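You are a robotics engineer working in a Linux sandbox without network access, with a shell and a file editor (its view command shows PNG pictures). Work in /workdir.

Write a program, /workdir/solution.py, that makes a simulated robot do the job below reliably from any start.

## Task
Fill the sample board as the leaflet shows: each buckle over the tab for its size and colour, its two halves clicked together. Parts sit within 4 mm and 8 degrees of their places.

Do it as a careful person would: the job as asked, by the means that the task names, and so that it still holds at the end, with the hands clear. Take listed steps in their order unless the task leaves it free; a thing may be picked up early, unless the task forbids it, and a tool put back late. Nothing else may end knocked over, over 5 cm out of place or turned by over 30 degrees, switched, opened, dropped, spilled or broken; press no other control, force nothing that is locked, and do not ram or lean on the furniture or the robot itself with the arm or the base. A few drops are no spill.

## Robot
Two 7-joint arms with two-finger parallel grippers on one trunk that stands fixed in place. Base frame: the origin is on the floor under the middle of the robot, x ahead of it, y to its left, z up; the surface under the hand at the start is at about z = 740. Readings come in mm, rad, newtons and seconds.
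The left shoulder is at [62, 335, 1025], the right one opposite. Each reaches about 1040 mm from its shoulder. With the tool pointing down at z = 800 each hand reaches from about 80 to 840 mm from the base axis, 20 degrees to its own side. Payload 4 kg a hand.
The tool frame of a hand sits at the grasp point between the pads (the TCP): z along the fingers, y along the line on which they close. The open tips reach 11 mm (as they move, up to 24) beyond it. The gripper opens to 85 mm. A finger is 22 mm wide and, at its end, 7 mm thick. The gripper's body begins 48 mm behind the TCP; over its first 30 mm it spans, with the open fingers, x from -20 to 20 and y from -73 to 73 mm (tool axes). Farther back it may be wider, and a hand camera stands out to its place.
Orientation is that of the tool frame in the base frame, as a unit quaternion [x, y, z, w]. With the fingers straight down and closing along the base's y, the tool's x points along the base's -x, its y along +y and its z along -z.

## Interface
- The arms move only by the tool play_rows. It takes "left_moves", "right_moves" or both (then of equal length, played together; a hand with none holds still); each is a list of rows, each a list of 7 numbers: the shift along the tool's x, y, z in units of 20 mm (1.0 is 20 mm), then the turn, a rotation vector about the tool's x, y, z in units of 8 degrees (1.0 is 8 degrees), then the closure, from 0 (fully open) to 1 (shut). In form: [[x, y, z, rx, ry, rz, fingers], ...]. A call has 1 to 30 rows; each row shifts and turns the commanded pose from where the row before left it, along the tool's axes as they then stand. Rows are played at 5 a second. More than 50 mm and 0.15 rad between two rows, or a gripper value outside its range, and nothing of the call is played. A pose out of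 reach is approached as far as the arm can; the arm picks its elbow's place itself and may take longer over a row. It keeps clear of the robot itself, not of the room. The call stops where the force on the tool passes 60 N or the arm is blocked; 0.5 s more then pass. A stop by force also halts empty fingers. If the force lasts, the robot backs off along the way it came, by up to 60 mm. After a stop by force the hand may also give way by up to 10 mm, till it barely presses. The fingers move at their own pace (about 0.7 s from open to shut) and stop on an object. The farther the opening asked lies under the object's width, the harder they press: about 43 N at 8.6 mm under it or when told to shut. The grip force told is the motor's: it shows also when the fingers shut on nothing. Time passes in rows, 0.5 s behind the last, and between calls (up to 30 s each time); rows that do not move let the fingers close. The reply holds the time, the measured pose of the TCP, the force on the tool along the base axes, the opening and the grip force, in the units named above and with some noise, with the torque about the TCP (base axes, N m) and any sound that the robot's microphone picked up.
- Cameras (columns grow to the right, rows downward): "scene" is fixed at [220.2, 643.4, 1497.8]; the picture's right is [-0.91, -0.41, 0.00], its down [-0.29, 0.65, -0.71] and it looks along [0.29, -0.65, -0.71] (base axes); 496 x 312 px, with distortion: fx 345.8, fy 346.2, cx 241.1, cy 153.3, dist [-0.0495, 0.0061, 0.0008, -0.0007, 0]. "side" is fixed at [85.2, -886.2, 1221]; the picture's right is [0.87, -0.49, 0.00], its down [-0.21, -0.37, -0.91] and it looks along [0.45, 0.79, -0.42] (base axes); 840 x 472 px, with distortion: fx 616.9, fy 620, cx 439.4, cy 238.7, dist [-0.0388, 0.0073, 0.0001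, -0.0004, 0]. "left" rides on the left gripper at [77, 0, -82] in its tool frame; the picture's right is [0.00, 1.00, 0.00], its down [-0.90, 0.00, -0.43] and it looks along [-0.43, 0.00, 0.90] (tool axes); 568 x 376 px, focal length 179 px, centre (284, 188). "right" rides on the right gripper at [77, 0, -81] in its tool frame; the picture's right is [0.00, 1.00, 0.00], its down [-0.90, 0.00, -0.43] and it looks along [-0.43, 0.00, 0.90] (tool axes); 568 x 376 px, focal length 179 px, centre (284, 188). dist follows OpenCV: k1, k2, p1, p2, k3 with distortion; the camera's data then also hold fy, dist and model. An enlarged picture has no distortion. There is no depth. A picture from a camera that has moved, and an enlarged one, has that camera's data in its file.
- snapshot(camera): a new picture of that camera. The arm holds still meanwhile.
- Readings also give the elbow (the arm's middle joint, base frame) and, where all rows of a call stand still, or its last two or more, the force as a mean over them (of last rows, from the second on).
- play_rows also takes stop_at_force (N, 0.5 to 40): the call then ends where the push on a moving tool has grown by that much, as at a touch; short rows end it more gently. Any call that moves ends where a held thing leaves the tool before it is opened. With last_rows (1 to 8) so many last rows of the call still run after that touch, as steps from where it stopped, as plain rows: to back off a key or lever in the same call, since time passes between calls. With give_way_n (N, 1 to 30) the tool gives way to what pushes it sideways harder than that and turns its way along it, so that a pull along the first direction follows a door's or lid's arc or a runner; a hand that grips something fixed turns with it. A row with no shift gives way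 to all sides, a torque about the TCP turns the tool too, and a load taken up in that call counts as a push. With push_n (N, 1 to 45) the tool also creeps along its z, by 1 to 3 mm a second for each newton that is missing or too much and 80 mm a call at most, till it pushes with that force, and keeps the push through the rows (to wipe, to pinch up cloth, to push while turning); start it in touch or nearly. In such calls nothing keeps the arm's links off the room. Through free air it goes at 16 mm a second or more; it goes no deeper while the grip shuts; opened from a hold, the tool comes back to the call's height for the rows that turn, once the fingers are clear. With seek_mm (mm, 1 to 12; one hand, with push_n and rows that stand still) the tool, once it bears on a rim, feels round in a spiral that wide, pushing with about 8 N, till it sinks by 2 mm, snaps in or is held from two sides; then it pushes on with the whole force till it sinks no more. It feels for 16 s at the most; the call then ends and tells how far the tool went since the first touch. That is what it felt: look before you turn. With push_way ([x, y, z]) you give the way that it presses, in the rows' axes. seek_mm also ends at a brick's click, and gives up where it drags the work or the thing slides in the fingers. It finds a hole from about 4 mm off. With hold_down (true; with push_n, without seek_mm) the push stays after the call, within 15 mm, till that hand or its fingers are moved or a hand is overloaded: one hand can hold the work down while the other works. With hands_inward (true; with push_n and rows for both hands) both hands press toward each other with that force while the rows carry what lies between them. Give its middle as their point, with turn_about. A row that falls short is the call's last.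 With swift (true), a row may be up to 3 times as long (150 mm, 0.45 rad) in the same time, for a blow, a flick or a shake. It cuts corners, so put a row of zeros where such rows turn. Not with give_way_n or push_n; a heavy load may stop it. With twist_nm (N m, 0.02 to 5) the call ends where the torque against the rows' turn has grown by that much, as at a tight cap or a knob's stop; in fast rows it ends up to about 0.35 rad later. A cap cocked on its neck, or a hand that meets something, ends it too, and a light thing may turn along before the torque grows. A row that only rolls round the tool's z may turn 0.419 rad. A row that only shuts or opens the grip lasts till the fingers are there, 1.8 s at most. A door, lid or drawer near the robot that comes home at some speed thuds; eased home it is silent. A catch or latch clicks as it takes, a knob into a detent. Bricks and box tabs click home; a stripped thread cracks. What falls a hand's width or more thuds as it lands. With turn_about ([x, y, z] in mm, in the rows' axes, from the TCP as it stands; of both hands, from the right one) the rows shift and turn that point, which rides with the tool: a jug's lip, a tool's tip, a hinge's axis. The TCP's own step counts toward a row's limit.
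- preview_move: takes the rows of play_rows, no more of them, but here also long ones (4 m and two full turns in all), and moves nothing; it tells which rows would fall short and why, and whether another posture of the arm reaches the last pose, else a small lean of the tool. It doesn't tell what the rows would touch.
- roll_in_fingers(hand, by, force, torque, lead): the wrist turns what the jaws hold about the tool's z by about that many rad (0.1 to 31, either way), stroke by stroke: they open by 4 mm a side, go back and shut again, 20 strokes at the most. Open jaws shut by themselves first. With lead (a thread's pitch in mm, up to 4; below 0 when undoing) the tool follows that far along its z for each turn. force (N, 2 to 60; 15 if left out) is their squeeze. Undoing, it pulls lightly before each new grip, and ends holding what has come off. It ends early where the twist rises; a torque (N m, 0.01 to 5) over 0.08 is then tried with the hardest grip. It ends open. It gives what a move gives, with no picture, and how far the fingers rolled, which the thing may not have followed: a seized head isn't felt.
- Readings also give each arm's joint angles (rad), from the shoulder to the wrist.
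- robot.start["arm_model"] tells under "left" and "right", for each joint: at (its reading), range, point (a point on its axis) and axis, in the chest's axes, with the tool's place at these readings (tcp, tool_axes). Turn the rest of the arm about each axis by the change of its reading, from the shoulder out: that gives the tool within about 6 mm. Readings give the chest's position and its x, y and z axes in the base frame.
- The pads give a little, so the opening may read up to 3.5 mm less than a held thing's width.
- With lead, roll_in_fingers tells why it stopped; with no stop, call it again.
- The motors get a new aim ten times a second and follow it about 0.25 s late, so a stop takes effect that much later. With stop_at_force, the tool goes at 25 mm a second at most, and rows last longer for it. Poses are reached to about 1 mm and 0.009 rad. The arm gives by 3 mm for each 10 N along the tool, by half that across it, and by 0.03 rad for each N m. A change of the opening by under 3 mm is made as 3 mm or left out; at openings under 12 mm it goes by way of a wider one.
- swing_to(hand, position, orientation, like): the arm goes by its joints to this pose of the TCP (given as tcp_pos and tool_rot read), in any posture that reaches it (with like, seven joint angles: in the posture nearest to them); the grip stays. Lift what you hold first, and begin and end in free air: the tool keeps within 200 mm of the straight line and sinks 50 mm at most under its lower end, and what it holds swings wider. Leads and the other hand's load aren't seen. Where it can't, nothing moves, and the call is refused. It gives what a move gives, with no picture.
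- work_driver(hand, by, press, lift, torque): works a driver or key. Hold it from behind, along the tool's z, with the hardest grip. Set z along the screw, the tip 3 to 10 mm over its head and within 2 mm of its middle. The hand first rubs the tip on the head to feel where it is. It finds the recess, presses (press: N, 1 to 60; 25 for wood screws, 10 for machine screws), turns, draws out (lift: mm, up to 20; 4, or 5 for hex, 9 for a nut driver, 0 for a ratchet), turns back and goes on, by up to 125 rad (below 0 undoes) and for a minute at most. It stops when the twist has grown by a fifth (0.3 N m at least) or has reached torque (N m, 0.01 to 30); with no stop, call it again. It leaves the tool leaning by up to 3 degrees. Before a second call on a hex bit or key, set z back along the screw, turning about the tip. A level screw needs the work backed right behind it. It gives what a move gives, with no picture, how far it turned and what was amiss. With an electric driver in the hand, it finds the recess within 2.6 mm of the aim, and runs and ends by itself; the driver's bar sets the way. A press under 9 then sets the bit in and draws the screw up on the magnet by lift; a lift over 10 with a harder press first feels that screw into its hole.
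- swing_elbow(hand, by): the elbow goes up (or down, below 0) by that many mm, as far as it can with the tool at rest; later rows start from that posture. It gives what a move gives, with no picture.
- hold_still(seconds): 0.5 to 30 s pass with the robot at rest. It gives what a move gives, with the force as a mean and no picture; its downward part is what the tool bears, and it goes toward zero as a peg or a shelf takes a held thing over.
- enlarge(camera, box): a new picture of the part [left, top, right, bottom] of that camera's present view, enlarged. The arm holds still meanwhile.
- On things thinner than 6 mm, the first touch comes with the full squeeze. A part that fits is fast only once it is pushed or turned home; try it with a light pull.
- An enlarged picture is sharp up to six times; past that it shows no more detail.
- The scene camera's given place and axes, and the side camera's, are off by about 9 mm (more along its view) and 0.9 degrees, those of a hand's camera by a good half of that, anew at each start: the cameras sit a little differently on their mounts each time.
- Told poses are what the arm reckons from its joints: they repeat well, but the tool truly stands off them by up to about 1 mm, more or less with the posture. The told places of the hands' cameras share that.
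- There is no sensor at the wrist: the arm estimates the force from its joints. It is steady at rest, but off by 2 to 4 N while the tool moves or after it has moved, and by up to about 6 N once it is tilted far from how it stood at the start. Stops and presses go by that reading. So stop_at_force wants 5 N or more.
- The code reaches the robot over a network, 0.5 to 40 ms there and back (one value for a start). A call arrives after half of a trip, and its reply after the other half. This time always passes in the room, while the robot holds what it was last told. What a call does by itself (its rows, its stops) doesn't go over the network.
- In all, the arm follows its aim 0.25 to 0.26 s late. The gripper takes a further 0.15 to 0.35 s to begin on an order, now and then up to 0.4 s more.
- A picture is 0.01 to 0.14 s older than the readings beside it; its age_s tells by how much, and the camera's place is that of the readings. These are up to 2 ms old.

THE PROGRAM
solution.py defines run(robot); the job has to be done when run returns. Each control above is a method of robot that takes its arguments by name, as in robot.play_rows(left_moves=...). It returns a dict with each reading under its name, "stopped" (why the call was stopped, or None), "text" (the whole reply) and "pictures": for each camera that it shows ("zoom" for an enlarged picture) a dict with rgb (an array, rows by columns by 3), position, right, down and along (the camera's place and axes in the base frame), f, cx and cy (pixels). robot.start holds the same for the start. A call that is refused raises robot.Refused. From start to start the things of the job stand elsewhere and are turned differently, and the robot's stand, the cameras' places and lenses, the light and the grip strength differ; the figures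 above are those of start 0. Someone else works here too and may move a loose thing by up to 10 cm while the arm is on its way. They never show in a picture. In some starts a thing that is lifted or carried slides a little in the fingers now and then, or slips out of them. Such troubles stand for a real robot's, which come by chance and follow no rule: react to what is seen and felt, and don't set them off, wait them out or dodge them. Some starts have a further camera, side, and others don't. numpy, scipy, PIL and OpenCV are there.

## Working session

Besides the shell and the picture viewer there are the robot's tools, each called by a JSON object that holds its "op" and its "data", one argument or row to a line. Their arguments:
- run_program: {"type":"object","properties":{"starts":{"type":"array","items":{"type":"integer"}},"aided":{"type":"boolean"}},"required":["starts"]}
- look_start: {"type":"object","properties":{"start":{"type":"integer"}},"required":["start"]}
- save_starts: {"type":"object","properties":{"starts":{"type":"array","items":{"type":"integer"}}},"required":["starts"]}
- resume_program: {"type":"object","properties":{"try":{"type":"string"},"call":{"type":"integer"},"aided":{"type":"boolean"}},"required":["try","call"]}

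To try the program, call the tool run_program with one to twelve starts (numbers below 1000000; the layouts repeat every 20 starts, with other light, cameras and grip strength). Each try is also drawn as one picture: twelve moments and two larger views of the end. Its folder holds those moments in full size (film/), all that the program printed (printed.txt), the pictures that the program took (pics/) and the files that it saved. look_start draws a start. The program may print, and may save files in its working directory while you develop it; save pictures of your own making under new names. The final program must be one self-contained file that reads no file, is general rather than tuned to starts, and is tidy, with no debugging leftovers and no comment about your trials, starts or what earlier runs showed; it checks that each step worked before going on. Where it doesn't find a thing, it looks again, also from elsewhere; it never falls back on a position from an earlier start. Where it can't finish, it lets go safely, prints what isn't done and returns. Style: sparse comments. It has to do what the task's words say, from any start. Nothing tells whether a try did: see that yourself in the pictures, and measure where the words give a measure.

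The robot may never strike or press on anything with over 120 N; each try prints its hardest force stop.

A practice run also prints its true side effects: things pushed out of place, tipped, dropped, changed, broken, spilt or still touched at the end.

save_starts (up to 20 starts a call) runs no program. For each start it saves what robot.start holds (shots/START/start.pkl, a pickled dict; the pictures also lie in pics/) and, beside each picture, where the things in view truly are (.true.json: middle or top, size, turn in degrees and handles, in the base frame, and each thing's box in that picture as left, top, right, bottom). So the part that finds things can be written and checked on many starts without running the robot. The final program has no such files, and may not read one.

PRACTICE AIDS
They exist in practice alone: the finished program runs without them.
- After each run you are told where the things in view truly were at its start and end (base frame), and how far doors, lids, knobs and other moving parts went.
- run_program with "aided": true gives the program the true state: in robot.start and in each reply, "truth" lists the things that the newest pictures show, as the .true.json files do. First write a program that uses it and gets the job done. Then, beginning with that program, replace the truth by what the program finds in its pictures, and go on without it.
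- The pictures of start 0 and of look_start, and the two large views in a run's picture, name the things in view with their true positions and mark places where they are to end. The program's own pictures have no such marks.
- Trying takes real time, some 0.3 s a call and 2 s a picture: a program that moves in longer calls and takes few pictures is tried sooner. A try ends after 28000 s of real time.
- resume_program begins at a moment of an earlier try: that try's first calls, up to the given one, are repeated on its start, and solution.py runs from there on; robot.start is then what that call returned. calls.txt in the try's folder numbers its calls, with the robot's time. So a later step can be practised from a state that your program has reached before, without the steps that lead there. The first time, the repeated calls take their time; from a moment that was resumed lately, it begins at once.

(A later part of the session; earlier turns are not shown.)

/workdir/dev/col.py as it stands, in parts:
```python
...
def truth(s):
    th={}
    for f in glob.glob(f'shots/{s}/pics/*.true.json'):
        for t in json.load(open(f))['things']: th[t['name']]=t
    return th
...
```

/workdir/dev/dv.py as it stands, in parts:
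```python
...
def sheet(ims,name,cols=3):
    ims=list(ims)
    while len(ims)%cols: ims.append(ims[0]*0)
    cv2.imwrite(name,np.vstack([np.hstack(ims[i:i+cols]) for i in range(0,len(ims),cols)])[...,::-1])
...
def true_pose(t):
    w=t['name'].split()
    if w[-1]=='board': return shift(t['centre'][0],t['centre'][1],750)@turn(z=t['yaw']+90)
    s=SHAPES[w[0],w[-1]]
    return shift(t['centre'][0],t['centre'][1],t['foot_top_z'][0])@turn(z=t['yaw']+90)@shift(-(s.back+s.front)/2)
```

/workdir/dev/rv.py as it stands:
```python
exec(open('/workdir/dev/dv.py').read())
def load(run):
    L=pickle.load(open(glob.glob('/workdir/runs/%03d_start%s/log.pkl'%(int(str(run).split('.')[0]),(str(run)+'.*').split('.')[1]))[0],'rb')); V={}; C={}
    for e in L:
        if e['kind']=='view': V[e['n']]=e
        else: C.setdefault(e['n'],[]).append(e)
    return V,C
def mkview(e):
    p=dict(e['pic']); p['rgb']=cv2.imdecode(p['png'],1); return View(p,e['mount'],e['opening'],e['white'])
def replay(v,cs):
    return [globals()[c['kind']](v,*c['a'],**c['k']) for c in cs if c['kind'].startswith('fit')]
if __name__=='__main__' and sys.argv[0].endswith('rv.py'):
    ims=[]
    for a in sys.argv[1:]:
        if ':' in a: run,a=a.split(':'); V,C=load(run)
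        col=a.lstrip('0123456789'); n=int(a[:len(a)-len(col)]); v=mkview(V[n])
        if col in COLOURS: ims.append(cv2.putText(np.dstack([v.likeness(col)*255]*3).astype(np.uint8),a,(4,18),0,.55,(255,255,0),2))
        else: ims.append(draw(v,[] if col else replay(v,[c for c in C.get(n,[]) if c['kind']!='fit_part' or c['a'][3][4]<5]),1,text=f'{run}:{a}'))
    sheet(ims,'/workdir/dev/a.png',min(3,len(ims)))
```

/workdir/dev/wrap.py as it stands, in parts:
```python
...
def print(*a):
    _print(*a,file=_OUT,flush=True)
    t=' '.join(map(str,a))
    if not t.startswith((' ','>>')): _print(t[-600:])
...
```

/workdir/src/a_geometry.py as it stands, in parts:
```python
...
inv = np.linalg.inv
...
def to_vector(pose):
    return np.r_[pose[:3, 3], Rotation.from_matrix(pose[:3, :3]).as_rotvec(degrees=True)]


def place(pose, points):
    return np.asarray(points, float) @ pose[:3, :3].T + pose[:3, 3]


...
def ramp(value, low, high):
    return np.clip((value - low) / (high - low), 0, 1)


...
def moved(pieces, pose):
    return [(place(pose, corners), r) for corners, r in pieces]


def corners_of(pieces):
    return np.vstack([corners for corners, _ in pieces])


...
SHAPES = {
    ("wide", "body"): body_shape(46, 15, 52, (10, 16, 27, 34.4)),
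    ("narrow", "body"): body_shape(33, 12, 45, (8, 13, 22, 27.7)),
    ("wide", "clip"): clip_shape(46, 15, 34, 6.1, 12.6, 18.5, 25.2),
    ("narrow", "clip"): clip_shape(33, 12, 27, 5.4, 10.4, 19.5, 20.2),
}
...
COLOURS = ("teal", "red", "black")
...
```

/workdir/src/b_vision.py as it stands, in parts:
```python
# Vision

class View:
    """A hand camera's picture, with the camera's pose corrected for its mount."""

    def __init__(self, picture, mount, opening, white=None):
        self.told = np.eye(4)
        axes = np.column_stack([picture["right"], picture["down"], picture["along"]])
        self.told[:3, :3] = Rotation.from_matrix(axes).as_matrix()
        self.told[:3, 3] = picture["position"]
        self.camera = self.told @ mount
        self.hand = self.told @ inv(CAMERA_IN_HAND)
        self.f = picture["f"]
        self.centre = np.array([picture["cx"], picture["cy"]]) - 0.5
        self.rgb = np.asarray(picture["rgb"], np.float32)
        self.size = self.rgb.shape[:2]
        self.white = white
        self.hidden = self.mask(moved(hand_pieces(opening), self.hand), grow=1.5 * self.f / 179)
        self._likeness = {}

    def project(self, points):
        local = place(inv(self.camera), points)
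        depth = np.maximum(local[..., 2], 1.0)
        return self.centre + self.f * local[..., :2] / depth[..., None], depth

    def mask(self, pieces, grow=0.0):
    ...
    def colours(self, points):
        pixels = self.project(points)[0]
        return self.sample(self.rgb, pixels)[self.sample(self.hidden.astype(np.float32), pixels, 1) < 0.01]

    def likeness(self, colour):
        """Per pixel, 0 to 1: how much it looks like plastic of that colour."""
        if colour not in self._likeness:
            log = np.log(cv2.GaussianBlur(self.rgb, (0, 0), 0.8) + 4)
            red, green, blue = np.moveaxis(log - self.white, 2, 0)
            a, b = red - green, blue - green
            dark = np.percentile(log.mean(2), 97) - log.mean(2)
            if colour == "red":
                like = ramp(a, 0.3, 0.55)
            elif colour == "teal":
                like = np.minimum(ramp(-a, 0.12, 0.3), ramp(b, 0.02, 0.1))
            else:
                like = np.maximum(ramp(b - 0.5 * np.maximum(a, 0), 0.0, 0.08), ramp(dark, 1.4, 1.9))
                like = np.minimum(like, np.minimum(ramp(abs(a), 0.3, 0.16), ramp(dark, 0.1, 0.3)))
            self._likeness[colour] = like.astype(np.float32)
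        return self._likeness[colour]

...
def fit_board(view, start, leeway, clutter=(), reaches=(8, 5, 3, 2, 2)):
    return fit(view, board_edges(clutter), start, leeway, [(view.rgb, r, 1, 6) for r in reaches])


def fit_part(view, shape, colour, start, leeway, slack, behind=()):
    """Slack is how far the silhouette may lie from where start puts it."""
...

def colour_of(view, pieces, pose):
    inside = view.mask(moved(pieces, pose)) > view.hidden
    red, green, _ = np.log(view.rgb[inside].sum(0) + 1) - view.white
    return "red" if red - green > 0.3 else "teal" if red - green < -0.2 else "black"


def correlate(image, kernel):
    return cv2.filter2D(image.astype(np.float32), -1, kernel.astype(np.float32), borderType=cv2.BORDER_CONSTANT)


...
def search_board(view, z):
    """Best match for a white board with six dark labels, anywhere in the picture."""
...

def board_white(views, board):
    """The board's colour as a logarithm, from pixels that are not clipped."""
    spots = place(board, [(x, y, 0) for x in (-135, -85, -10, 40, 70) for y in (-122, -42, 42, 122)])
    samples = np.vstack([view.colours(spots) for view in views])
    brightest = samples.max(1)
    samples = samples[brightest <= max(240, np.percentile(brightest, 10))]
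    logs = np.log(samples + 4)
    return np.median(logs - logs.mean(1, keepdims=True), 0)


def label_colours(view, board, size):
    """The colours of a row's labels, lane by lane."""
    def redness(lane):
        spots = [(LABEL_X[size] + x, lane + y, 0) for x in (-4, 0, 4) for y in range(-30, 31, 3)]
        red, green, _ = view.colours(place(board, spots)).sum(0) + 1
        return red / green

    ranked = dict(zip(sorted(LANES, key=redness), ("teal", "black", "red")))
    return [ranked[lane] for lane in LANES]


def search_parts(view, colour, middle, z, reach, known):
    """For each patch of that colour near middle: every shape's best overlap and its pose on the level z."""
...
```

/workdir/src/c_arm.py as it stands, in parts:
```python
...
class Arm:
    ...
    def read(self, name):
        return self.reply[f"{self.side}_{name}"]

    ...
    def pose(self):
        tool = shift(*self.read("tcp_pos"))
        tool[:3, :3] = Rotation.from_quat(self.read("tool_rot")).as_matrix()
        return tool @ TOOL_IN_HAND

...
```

View /workdir/dev/a.png

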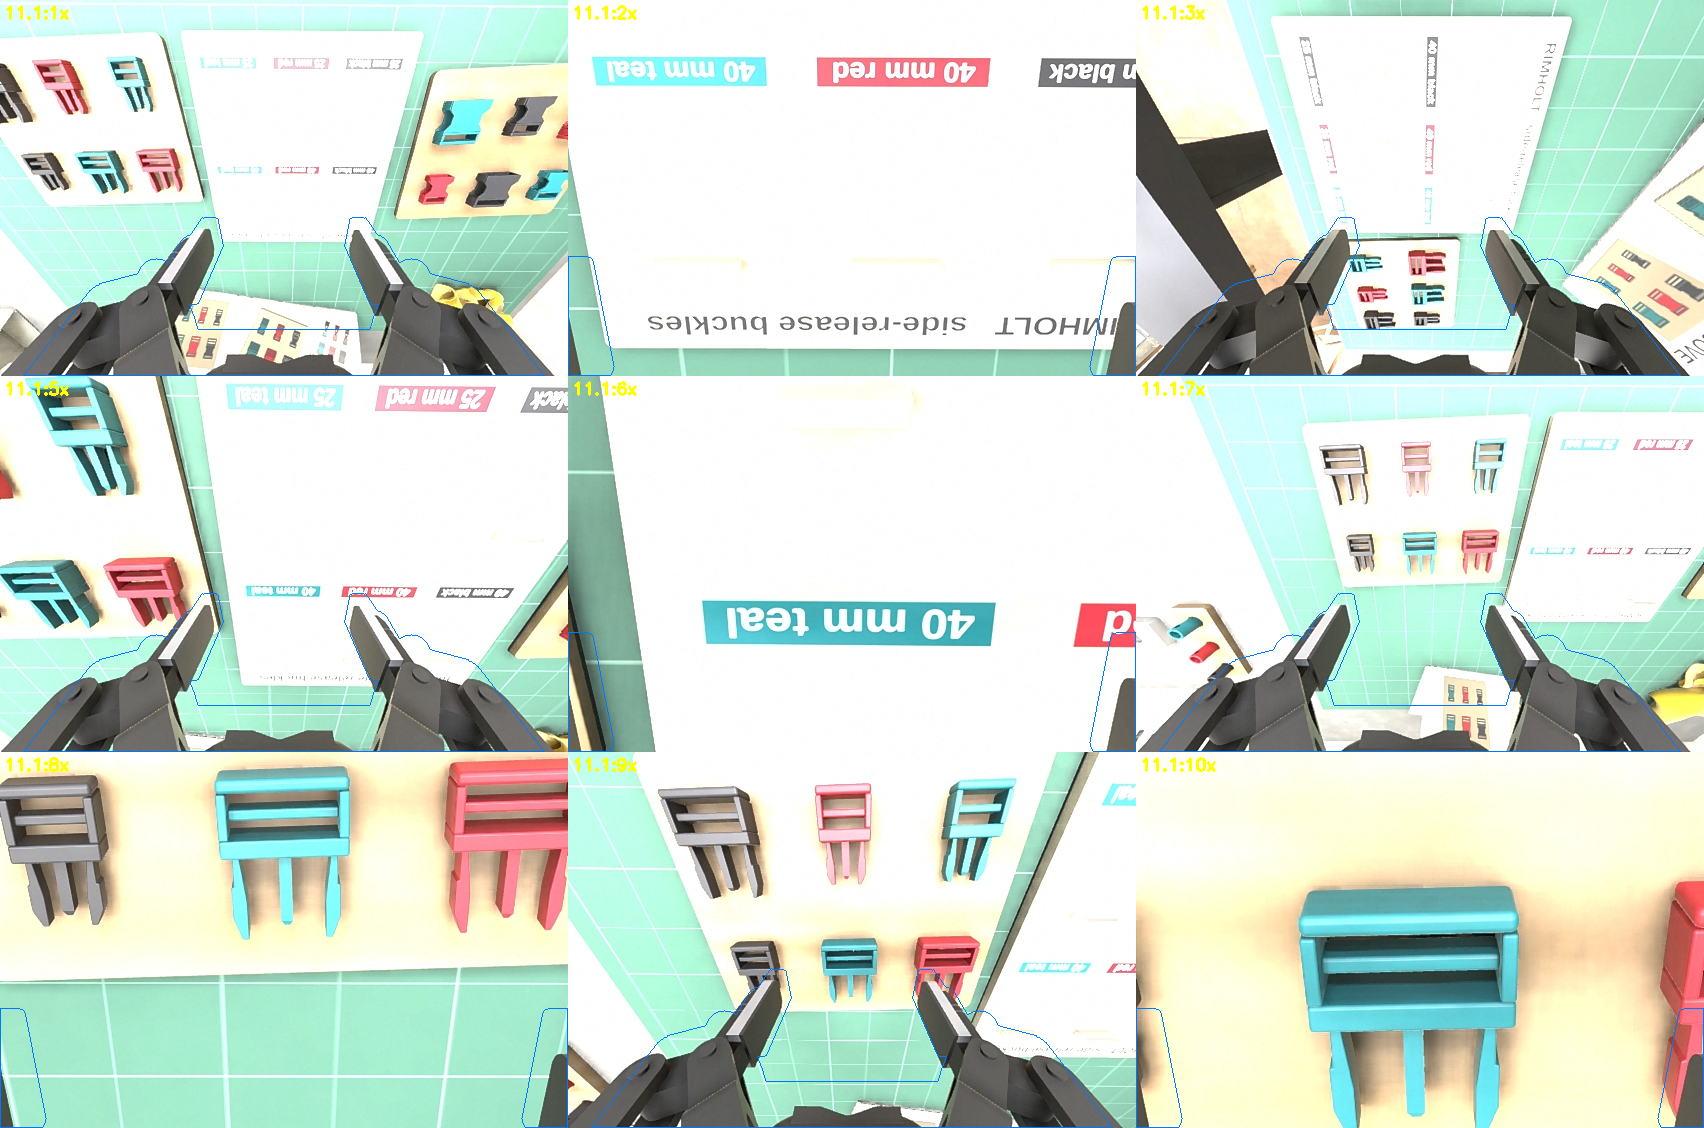

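```bash
cd /workdir && cat > dev/t13.py <<'EOF'
exec(open('/workdir/dev/rv.py').read().split("if __name__")[0])
R=[]
for s in range(60):
    th=truth(s); st=pickle.load(open(f'shots/{s}/start.pkl','rb'))
    if 'buckle sample board' not in th: th=truth(s%20)
    B=true_pose(th['buckle sample board'])
    for h in('left','right'):
        v=View(st['pictures'][h],np.eye(4),85)
        try: w=board_white([v],B)
        except Exception: continue
        m=cv2.erode(v.hidden,np.ones((15,15)))>0
        px=v.rgb[m]; g=px.mean(1); px=px[(g>np.percentile(g,20))&(g<np.percentile(g,70))]
        l=np.log(px.mean(0)+4); l-=l.mean()
        R.append(np.r_[w[0]-w[1],w[2]-w[1],l[0]-l[1],l[2]-l[1],px.mean()])
        if s==1: print(h,R[-1])
R=np.array(R); print(R.mean(0),R.std(0)); D=R[:,:2]-R[:,2:4]; print(np.round(D.mean(0),3).tolist(),np.round(D.std(0),3).tolist(),np.round(R.std(0),3).tolist())
print(np.percentile(R,[0,5,50,95,100],axis=0))
EOF
python dev/t13.py; cat dev/col.py | head -40
```

```text
left [ 0.01 -0.11 -0.   -0.02 24.21]
right [ -0.    -0.     0.01  -0.02 102.13]
[ 0.03 -0.11  0.02 -0.02 35.79] [0.05 0.04 0.04 0.04 9.3 ]
[0.010999999940395355, -0.0860000029206276] [0.041999999433755875, 0.02800000086426735] [0.04500000178813934, 0.041999999433755875, 0.035999998450279236, 0.0430000014603138, 9.29800033569336]
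[[ -0.2   -0.26  -0.07  -0.16  20.7 ]
 [ -0.02  -0.17  -0.03  -0.09  25.73]
 [  0.03  -0.11   0.02  -0.02  34.6 ]
 [  0.08  -0.03   0.08   0.04  46.56]
 [  0.18  -0.     0.19   0.07 102.13]]
import sys; sys.path.insert(0,'dev')
from g0 import *
import json,glob
np.set_printoptions(precision=2,suppress=True,linewidth=150)
S={}
def truth(s):
    th={}
    for f in glob.glob(f'shots/{s}/pics/*.true.json'):
        for t in json.load(open(f))['things']: th[t['name']]=t
    return th
for s in range(60):
    d=pickle.load(open(f'shots/{s}/start.pkl','rb')); th=truth(s)
    if 'buckle sample board' not in th or 'buckle body board' not in th or 'buckle clip board' not in th: print('miss',s,list(th)); continue
    for h in('left','right'):
        p=d['pictures'][h]; c=cam(p); im=p['rgb'].astype(float)
        if p['f']!=179 or 'dist' in p: print(s,h,p['f'],p.get('dist'))
        def px(X):
            u=proj(c,np.array(X,float))
            if not(3<u[0]<564 and 3<u[1]<215): return None
            x,y=np.round(u).astype(int); return np.log(np.median(im[y-1:y+2,x-1:x+2].reshape(-1,3),0)+4)
        B=np.array(th['buckle sample board']['centre']); w=px(B+[50,0,0])
        if w is None: continue
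        S.setdefault('white_abs',[]).append(w)
        def add(k,X):
            v=px(X)
            if v is not None: S.setdefault(k,[]).append(v-w)
        for n,t in th.items():
            if n.endswith('body') and h=='left': add(n.split()[1],np.array(t['centre'])+[-8,0,6])
        t=np.array(th['buckle body board' if h=='left' else 'buckle clip board']['centre'])
        for dy in(-41,41): add('tray',t+[0,dy,4]); add('tray',t+[-90,dy,4]); add('mat',t+[150,dy,-4]);add('mat',t+[-130,dy,-4])
for k,v in S.items():
    v=np.array(v); f=np.stack([v[:,0]-v[:,1],v[:,2]-v[:,1],v.mean(1)],1)
    print(k,len(v)); print(np.percentile(f,[1,10,50,90,99],axis=0).T)
```

```bash
cd /workdir && python - <<'EOF'
import re
p='src/b_vision.py'; s=open(p).read()
s=s.replace('''                like = ramp(a, 0.3, 0.55)
''','''                like = np.minimum(ramp(a, 0.1, 0.22), ramp(a + b, 0.25, 0.5))
''')
old=s[s.index('def colour_of'):s.index('def correlate')]
s=s.replace(old,'''def colour_match(view, shape, colour, pose, behind=()):
    """How well the colour fills the silhouette and keeps inside it, 0 to 1."""
    pieces, like = moved(shape.pieces, pose), view.likeness(colour)
    inside = view.mask(pieces) > view.hidden
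    grow = view.f / view.project(pose[:3, 3])[1]
    around = view.mask(pieces, 5 * grow) > (view.mask([*pieces, *moved([shape.window], pose), *behind], 1.5) | view.hidden)
    return like[inside].sum() / (inside.sum() + like[around].sum() + 1)


''')
old=s[s.index('def board_white'):s.index('def label_colours')]
s=s.replace(old,'''def board_white(views, board):
    """The board's colour as a logarithm, from pixels that are not clipped."""
    spots = place(board, [(x, y, 0) for x in (-135, -85, -10, 40, 70) for y in (-122, -42, 42, 122)])
    samples = np.vstack([view.colours(spots) for view in views])
    samples = np.log(samples[samples.max(1) < 245] + 4)
    return np.median(samples - samples[:, 1:2], 0) if len(samples) > 10 else CREAM


''')
s=s.replace("# Vision\n","# Vision\n\nCREAM = np.array([0.03, 0, -0.11])\n\n").replace("opening, white=None):","opening, white=CREAM):")
open(p,'w').write(s)
EOF
cat > dev/t14.py <<'EOF'
exec(open('/workdir/dev/rv.py').read().split("if __name__")[0])
V,C=load('11.1'); ims=[]
for n in (1,7,9):
    V[n]['white']=CREAM; v=mkview(V[n])
    ims.append(np.dstack([v.likeness('red'),v.likeness('teal'),v.likeness('black')])*255)
for run,n in (('10.2',14),('10.3',14),('10.12',14)):
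    V,C=load(run); v=mkview(V[n]); ims.append(np.dstack([v.likeness('red'),v.likeness('teal'),v.likeness('black')])*255)
sheet([i.astype(np.uint8) for i in ims],'dev/a.png',3)
print(V[20]['truth'][:2])
EOF
python dev/t14.py
```

```text
[{'name': 'wide black buckle body', 'centre': [655.0, 407.0, 755.0], 'size': [46.0, 15.0, 52.0], 'yaw': -96.0, 'tilt': 90, 'foot_top_z': [748.0, 763.0]}, {'name': 'wide red buckle body', 'centre': [695.0, 121.0, 788.0], 'size': [46.0, 15.0, 52.0], 'yaw': -90.0, 'tilt': 90, 'foot_top_z': [780.0, 795.0]}]
```

View /workdir/dev/a.png

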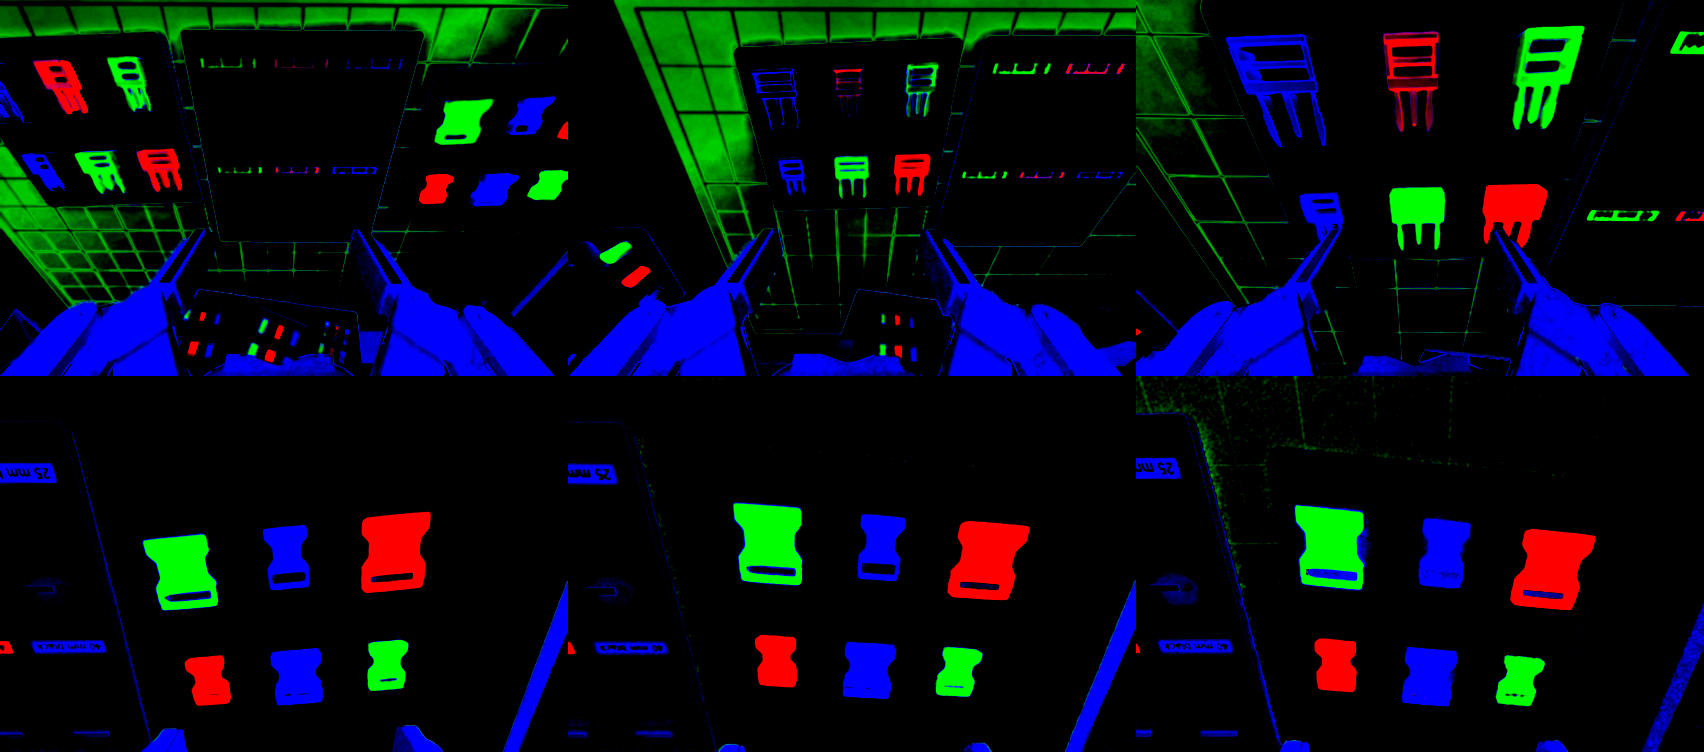

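```bash
cd /workdir && cat > dev/t15.py <<'EOF'
exec(open('/workdir/dev/rv.py').read().split("if __name__")[0])
def shape_of(p):
    if isinstance(p,Shape): return [k for k,s in SHAPES.items() if s.front==p.front and s.back==p.back][0]
    c=corners_of(p); w='wide' if c[:,1].max()>19 else 'narrow'; return (w,'clip' if c[:,0].min()<-10 else 'body')
R=[]
for run in ('10.2','10.12','10.3'):
    V,C=load(run)
    for n,cs in C.items():
        if n>130: break
        v=None
        for c in cs:
            if c['kind']!='fit_part': continue
            v=v or mkview(V[n]); name=shape_of(c['a'][0]); sh=SHAPES[name]; col=c['a'][1]
            f=fit_part(v,sh,*c['a'][1:]); beh=c['a'][5] if len(c['a'])>5 else ()
            m=colour_match(v,sh,col,f.pose,beh)
            t=[t for t in V[n]['truth'] if t['name']==f'{name[0]} {col} buckle {name[1]}']
            d=to_vector(inv(true_pose(t[0]))@f.pose) if t else np.full(6,99.)
            R.append((run,n,name,col,c['a'][3][4]>5,f.support,f.count,m,d,v.f))
pickle.dump(R,open('dev/r15.pkl','wb'))
good=[r for r in R if np.linalg.norm(r[8][:3])<3 and np.linalg.norm(r[8][3:])<4]; bad=[r for r in R if np.linalg.norm(r[8][:3])>6 or np.linalg.norm(r[8][3:])>12]
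print(len(R),len(good),len(bad))
for k in SHAPES:
    g=np.array([(r[5],r[7]) for r in good if r[2]==k]); print(k,len(g),np.percentile(g,[0,5,50],axis=0).T.ravel())
for r in sorted(good,key=lambda r:r[5])[:8]+sorted(good,key=lambda r:r[7])[:8]: print('G',*r[:5],'%.2f %d %.2f'%r[5:8],r[8])
for r in sorted(bad,key=lambda r:-r[5])[:14]: print('B',*r[:5],'%.2f %d %.2f'%r[5:8],r[8])
EOF
time python dev/t15.py
```

```text
564 459 65
('wide', 'body') 112 [0.69 0.82 0.92 0.85 0.88 0.93]
('narrow', 'body') 121 [0.76 0.83 0.92 0.83 0.86 0.91]
('wide', 'clip') 73 [0.8  0.86 0.93 0.73 0.79 0.86]
('narrow', 'clip') 153 [0.   0.   0.85 0.   0.   0.84]
G 10.3 95 ('narrow', 'clip') red False 0.00 0 0.00 [-0.4   1.16 -0.25  0.    0.    0.19]
G 10.3 95 ('narrow', 'clip') red True 0.00 0 0.00 [-0.4   1.16 -0.25  0.    0.    0.19]
G 10.3 96 ('narrow', 'clip') red False 0.00 0 0.00 [-0.4   1.16 -0.25  0.    0.    0.19]
G 10.3 96 ('narrow', 'clip') red True 0.00 0 0.00 [-0.4   1.16 -0.25  0.    0.    0.19]
G 10.3 99 ('narrow', 'clip') red False 0.00 0 0.00 [-0.4   1.16 -0.25  0.    0.    0.19]
G 10.3 99 ('narrow', 'clip') red True 0.00 0 0.00 [-0.4   1.16 -0.25  0.    0.    0.19]
G 10.3 104 ('narrow', 'clip') red False 0.00 0 0.00 [-0.76  2.64 -0.25  0.    0.    0.41]
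G 10.3 104 ('narrow', 'clip') red True 0.00 0 0.00 [-0.76  2.64 -0.09  0.01 -0.02  0.41]
G 10.3 95 ('narrow', 'clip') red False 0.00 0 0.00 [-0.4   1.16 -0.25  0.    0.    0.19]
G 10.3 95 ('narrow', 'clip') red True 0.00 0 0.00 [-0.4   1.16 -0.25  0.    0.    0.19]
G 10.3 96 ('narrow', 'clip') red False 0.00 0 0.00 [-0.4   1.16 -0.25  0.    0.    0.19]
G 10.3 96 ('narrow', 'clip') red True 0.00 0 0.00 [-0.4   1.16 -0.25  0.    0.    0.19]
G 10.3 99 ('narrow', 'clip') red False 0.00 0 0.00 [-0.4   1.16 -0.25  0.    0.    0.19]
G 10.3 99 ('narrow', 'clip') red True 0.00 0 0.00 [-0.4   1.16 -0.25  0.    0.    0.19]
G 10.3 104 ('narrow', 'clip') red False 0.00 0 0.00 [-0.76  2.64 -0.25  0.    0.    0.41]
G 10.3 104 ('narrow', 'clip') red True 0.00 0 0.00 [-0.76  2.64 -0.09  0.01 -0.02  0.41]
B 10.3 27 ('narrow', 'clip') teal True 0.88 152 0.86 [-0.96  6.99 -8.54 13.27 -5.58 -1.62]
B 10.12 14 ('wide', 'body') teal True 0.87 119 0.93 [-0.95 -2.92 -5.46 -5.25  0.93 -0.17]
B 10.12 66 ('narrow', 'clip') teal True 0.82 149 0.85 [ -3.92   6.5  -10.53  12.08  -5.54  -2.44]
B 10.12 14 ('wide', 'clip') black True 0.73 59 0.83 [145.63 652.62  -1.8   15.04   6.46 168.66]
B 10.2 21 ('narrow', 'clip') red True 0.70 56 0.81 [91.19 83.67 -1.3  -3.54 -4.83 92.83]
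B 10.12 14 ('narrow', 'clip') teal True 0.69 48 0.73 [145.83 569.72  -0.76  -3.12  -0.47 173.79]
B 10.2 21 ('narrow', 'clip') red False 0.68 53 0.80 [91.14 83.92 -0.85 -0.    0.   91.61]
B 10.2 14 ('wide', 'clip') black True 0.66 56 0.79 [  70.97  651.64   -0.28  -12.1    -9.28 -174.43]
B 10.12 14 ('narrow', 'clip') teal False 0.65 46 0.74 [145.87 569.68  -0.58  -0.01  -0.01 174.44]
B 10.12 14 ('wide', 'clip') black False 0.64 56 0.80 [143.62 652.17  -0.55  -0.01   0.03 172.12]
B 10.3 14 ('narrow', 'clip') teal True 0.63 40 0.78 [149.77 575.05  -3.29   6.39  -3.87 174.79]
B 10.3 14 ('wide', 'clip') black True 0.62 57 0.77 [143.86 655.93  -0.31   1.42   0.28 173.19]
B 10.3 14 ('narrow', 'clip') black False 0.62 8 0.93 [ 43.22 656.8   -0.26   0.01   0.   154.23]
B 10.12 14 ('narrow', 'clip') red True 0.61 41 0.86 [129.51 487.73  -2.61  10.36   1.6  172.21]
real	0m37.786s
user	0m35.165s
sys	0m0.612s
```

```bash
cd /workdir && cat > dev/t16.py <<'EOF'
exec(open('/workdir/dev/rv.py').read().split("if __name__")[0])
V,C=load('11.1'); ims=[]
for n in (1,3,5,7,14):
    V[n]['white']=CREAM; v=mkview(V[n]); t=time.time()
    b=search_board(v,750); f=fit_board(v,b,(10,10,6,1.5,1.5,3)); print(n,to_vector(v.hand),to_vector(b),to_vector(f.pose),f.support,f.count,time.time()-t)
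V,C=load('10.2'); v=mkview(V[36]); t=time.time()
for c in COLOURS: p=search_parts(v,c,np.array([595,-260,750]),748,150,[]); print(len(p),time.time()-t)
EOF
python dev/t16.py; python - <<'EOF'
exec(open('/workdir/dev/dv.py').read())
for s in range(20):
    th=truth(s); print(s,[ (k.replace('buckle ',''),[int(x) for x in t['centre'][:2]],int(t['yaw']+90)) for k,t in th.items() if k.endswith('board')], [(k[:14],int(t['foot_top_z'][1])) for k,t in th.items() if 'buckle' not in k and t.get('foot_top_z',[0,0])[1]>790])
EOF
```

```text
1 [565.45  99.76 920.05   0.07  -0.04  -0.03] [525.6 123.7 750.    0.    0.    0. ] [530.76 118.95 758.41   0.15   0.    -0.33] 0.31265508684863524 126 0.46599888801574707
3 [565.15  99.67 900.94  -0.25   0.32 -90.1 ] [ 566.8 -171.6  750.     0.     0.    -3. ] [ 564.48 -165.1   748.7     0.42   -0.42   -2.02] 0.28823529411764703 98 0.4538695812225342
5 [566.14  36.7  804.85   0.     0.04   0.22] [565.4 129.4 750.    0.    0.    3. ] [564.26 130.5  751.13  -0.83  -0.44   2.25] 0.20116618075801748 69 0.47310519218444824
7 [ 559.86 -154.37  915.55    0.05   -0.11   -0.17] [570.9 130.8 750.    0.    0.    0. ] [566.09 118.1  757.29   0.23  -0.08  -0.44] 0.8233618233618234 289 0.49085211753845215
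14 [565.14 120.59 920.43   0.02  -0.1    0.12] [564.2 120.4 750.    0.    0.    0. ] [564.64 121.32 749.96  -0.19  -0.41  -0.17] 0.9976744186046511 429 0.4986915588378906
2 0.6709325313568115
2 1.3535733222961426
2 2.066950559616089
0 [('sample board', [465, -80], 0), ('body board', [445, 217], -4), ('clip board', [452, -363], -4)] []
1 [('clip board', [530, -155], 2), ('body board', [553, 407], 3), ('sample board', [565, 120], 0)] []
2 [('body board', [605, 303], 5), ('sample board', [615, 20], 0), ('clip board', [598, -260], -4)] []
3 [('clip board', [433, -211], 3), ('sample board', [465, 70], 0), ('body board', [445, 368], -4)] [('leaflet', 1005)]
4 [('body board', [451, 404], -5), ('clip board', [444, -152], 0), ('sample board', [465, 120], 0)] []
5 [('body board', [408, 347], 1), ('clip board', [374, -212], 0), ('sample board', [415, 70], 0)] []
6 [('clip board', [400, -311], -5), ('body board', [395, 255], 0), ('sample board', [415, -30], 0)] [('leaflet', 1005)]
7 [('body board', [456, 300], 1), ('clip board', [464, -264], -3), ('sample board', [465, 20], 0)] []
8 [('body board', [401, 371], 0), ('clip board', [400, -213], -4), ('sample board', [415, 70], 0)] [('leaflet', 1005)]
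9 [('clip board', [495, -215], 0), ('body board', [495, 358], -2), ('sample board', [515, 70], 0)] [('leaflet', 1005)]
10 [('body board', [495, 355], 0), ('clip board', [488, -214], 1), ('sample board', [515, 70], 0)] [('leaflet', 1005)]
11 [('clip board', [475, -308], 1), ('body board', [495, 255], 0), ('sample board', [515, -30], 0)] []
12 [('clip board', [572, -164], 1), ('body board', [604, 413], -6), ('sample board', [615, 120], 0)] [('leaflet', 1005)]
13 [('clip board', [545, -165], 0), ('body board', [545, 405], 0), ('sample board', [565, 120], 0)] []
14 [('clip board', [364, -262], -4), ('body board', [401, 310], 2), ('sample board', [415, 20], 0)] [('leaflet', 1005)]
15 [('body board', [557, 257], 1), ('sample board', [565, -30], 0), ('clip board', [534, -306], -3)] []
16 [('sample board', [415, -80], 0), ('body board', [395, 205], 0), ('clip board', [344, -362], -1)] [('leaflet', 1005)]
17 [('clip board', [445, -215], 0), ('body board', [445, 347], -2), ('sample board', [465, 70], 0)] []
18 [('body board', [504, 301], 4), ('clip board', [499, -258], -1), ('sample board', [515, 20], 0)] []
19 [('body board', [494, 349], -1), ('clip board', [481, -210], -1), ('sample board', [515, 70], 0)] [('leaflet', 1005)]
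```

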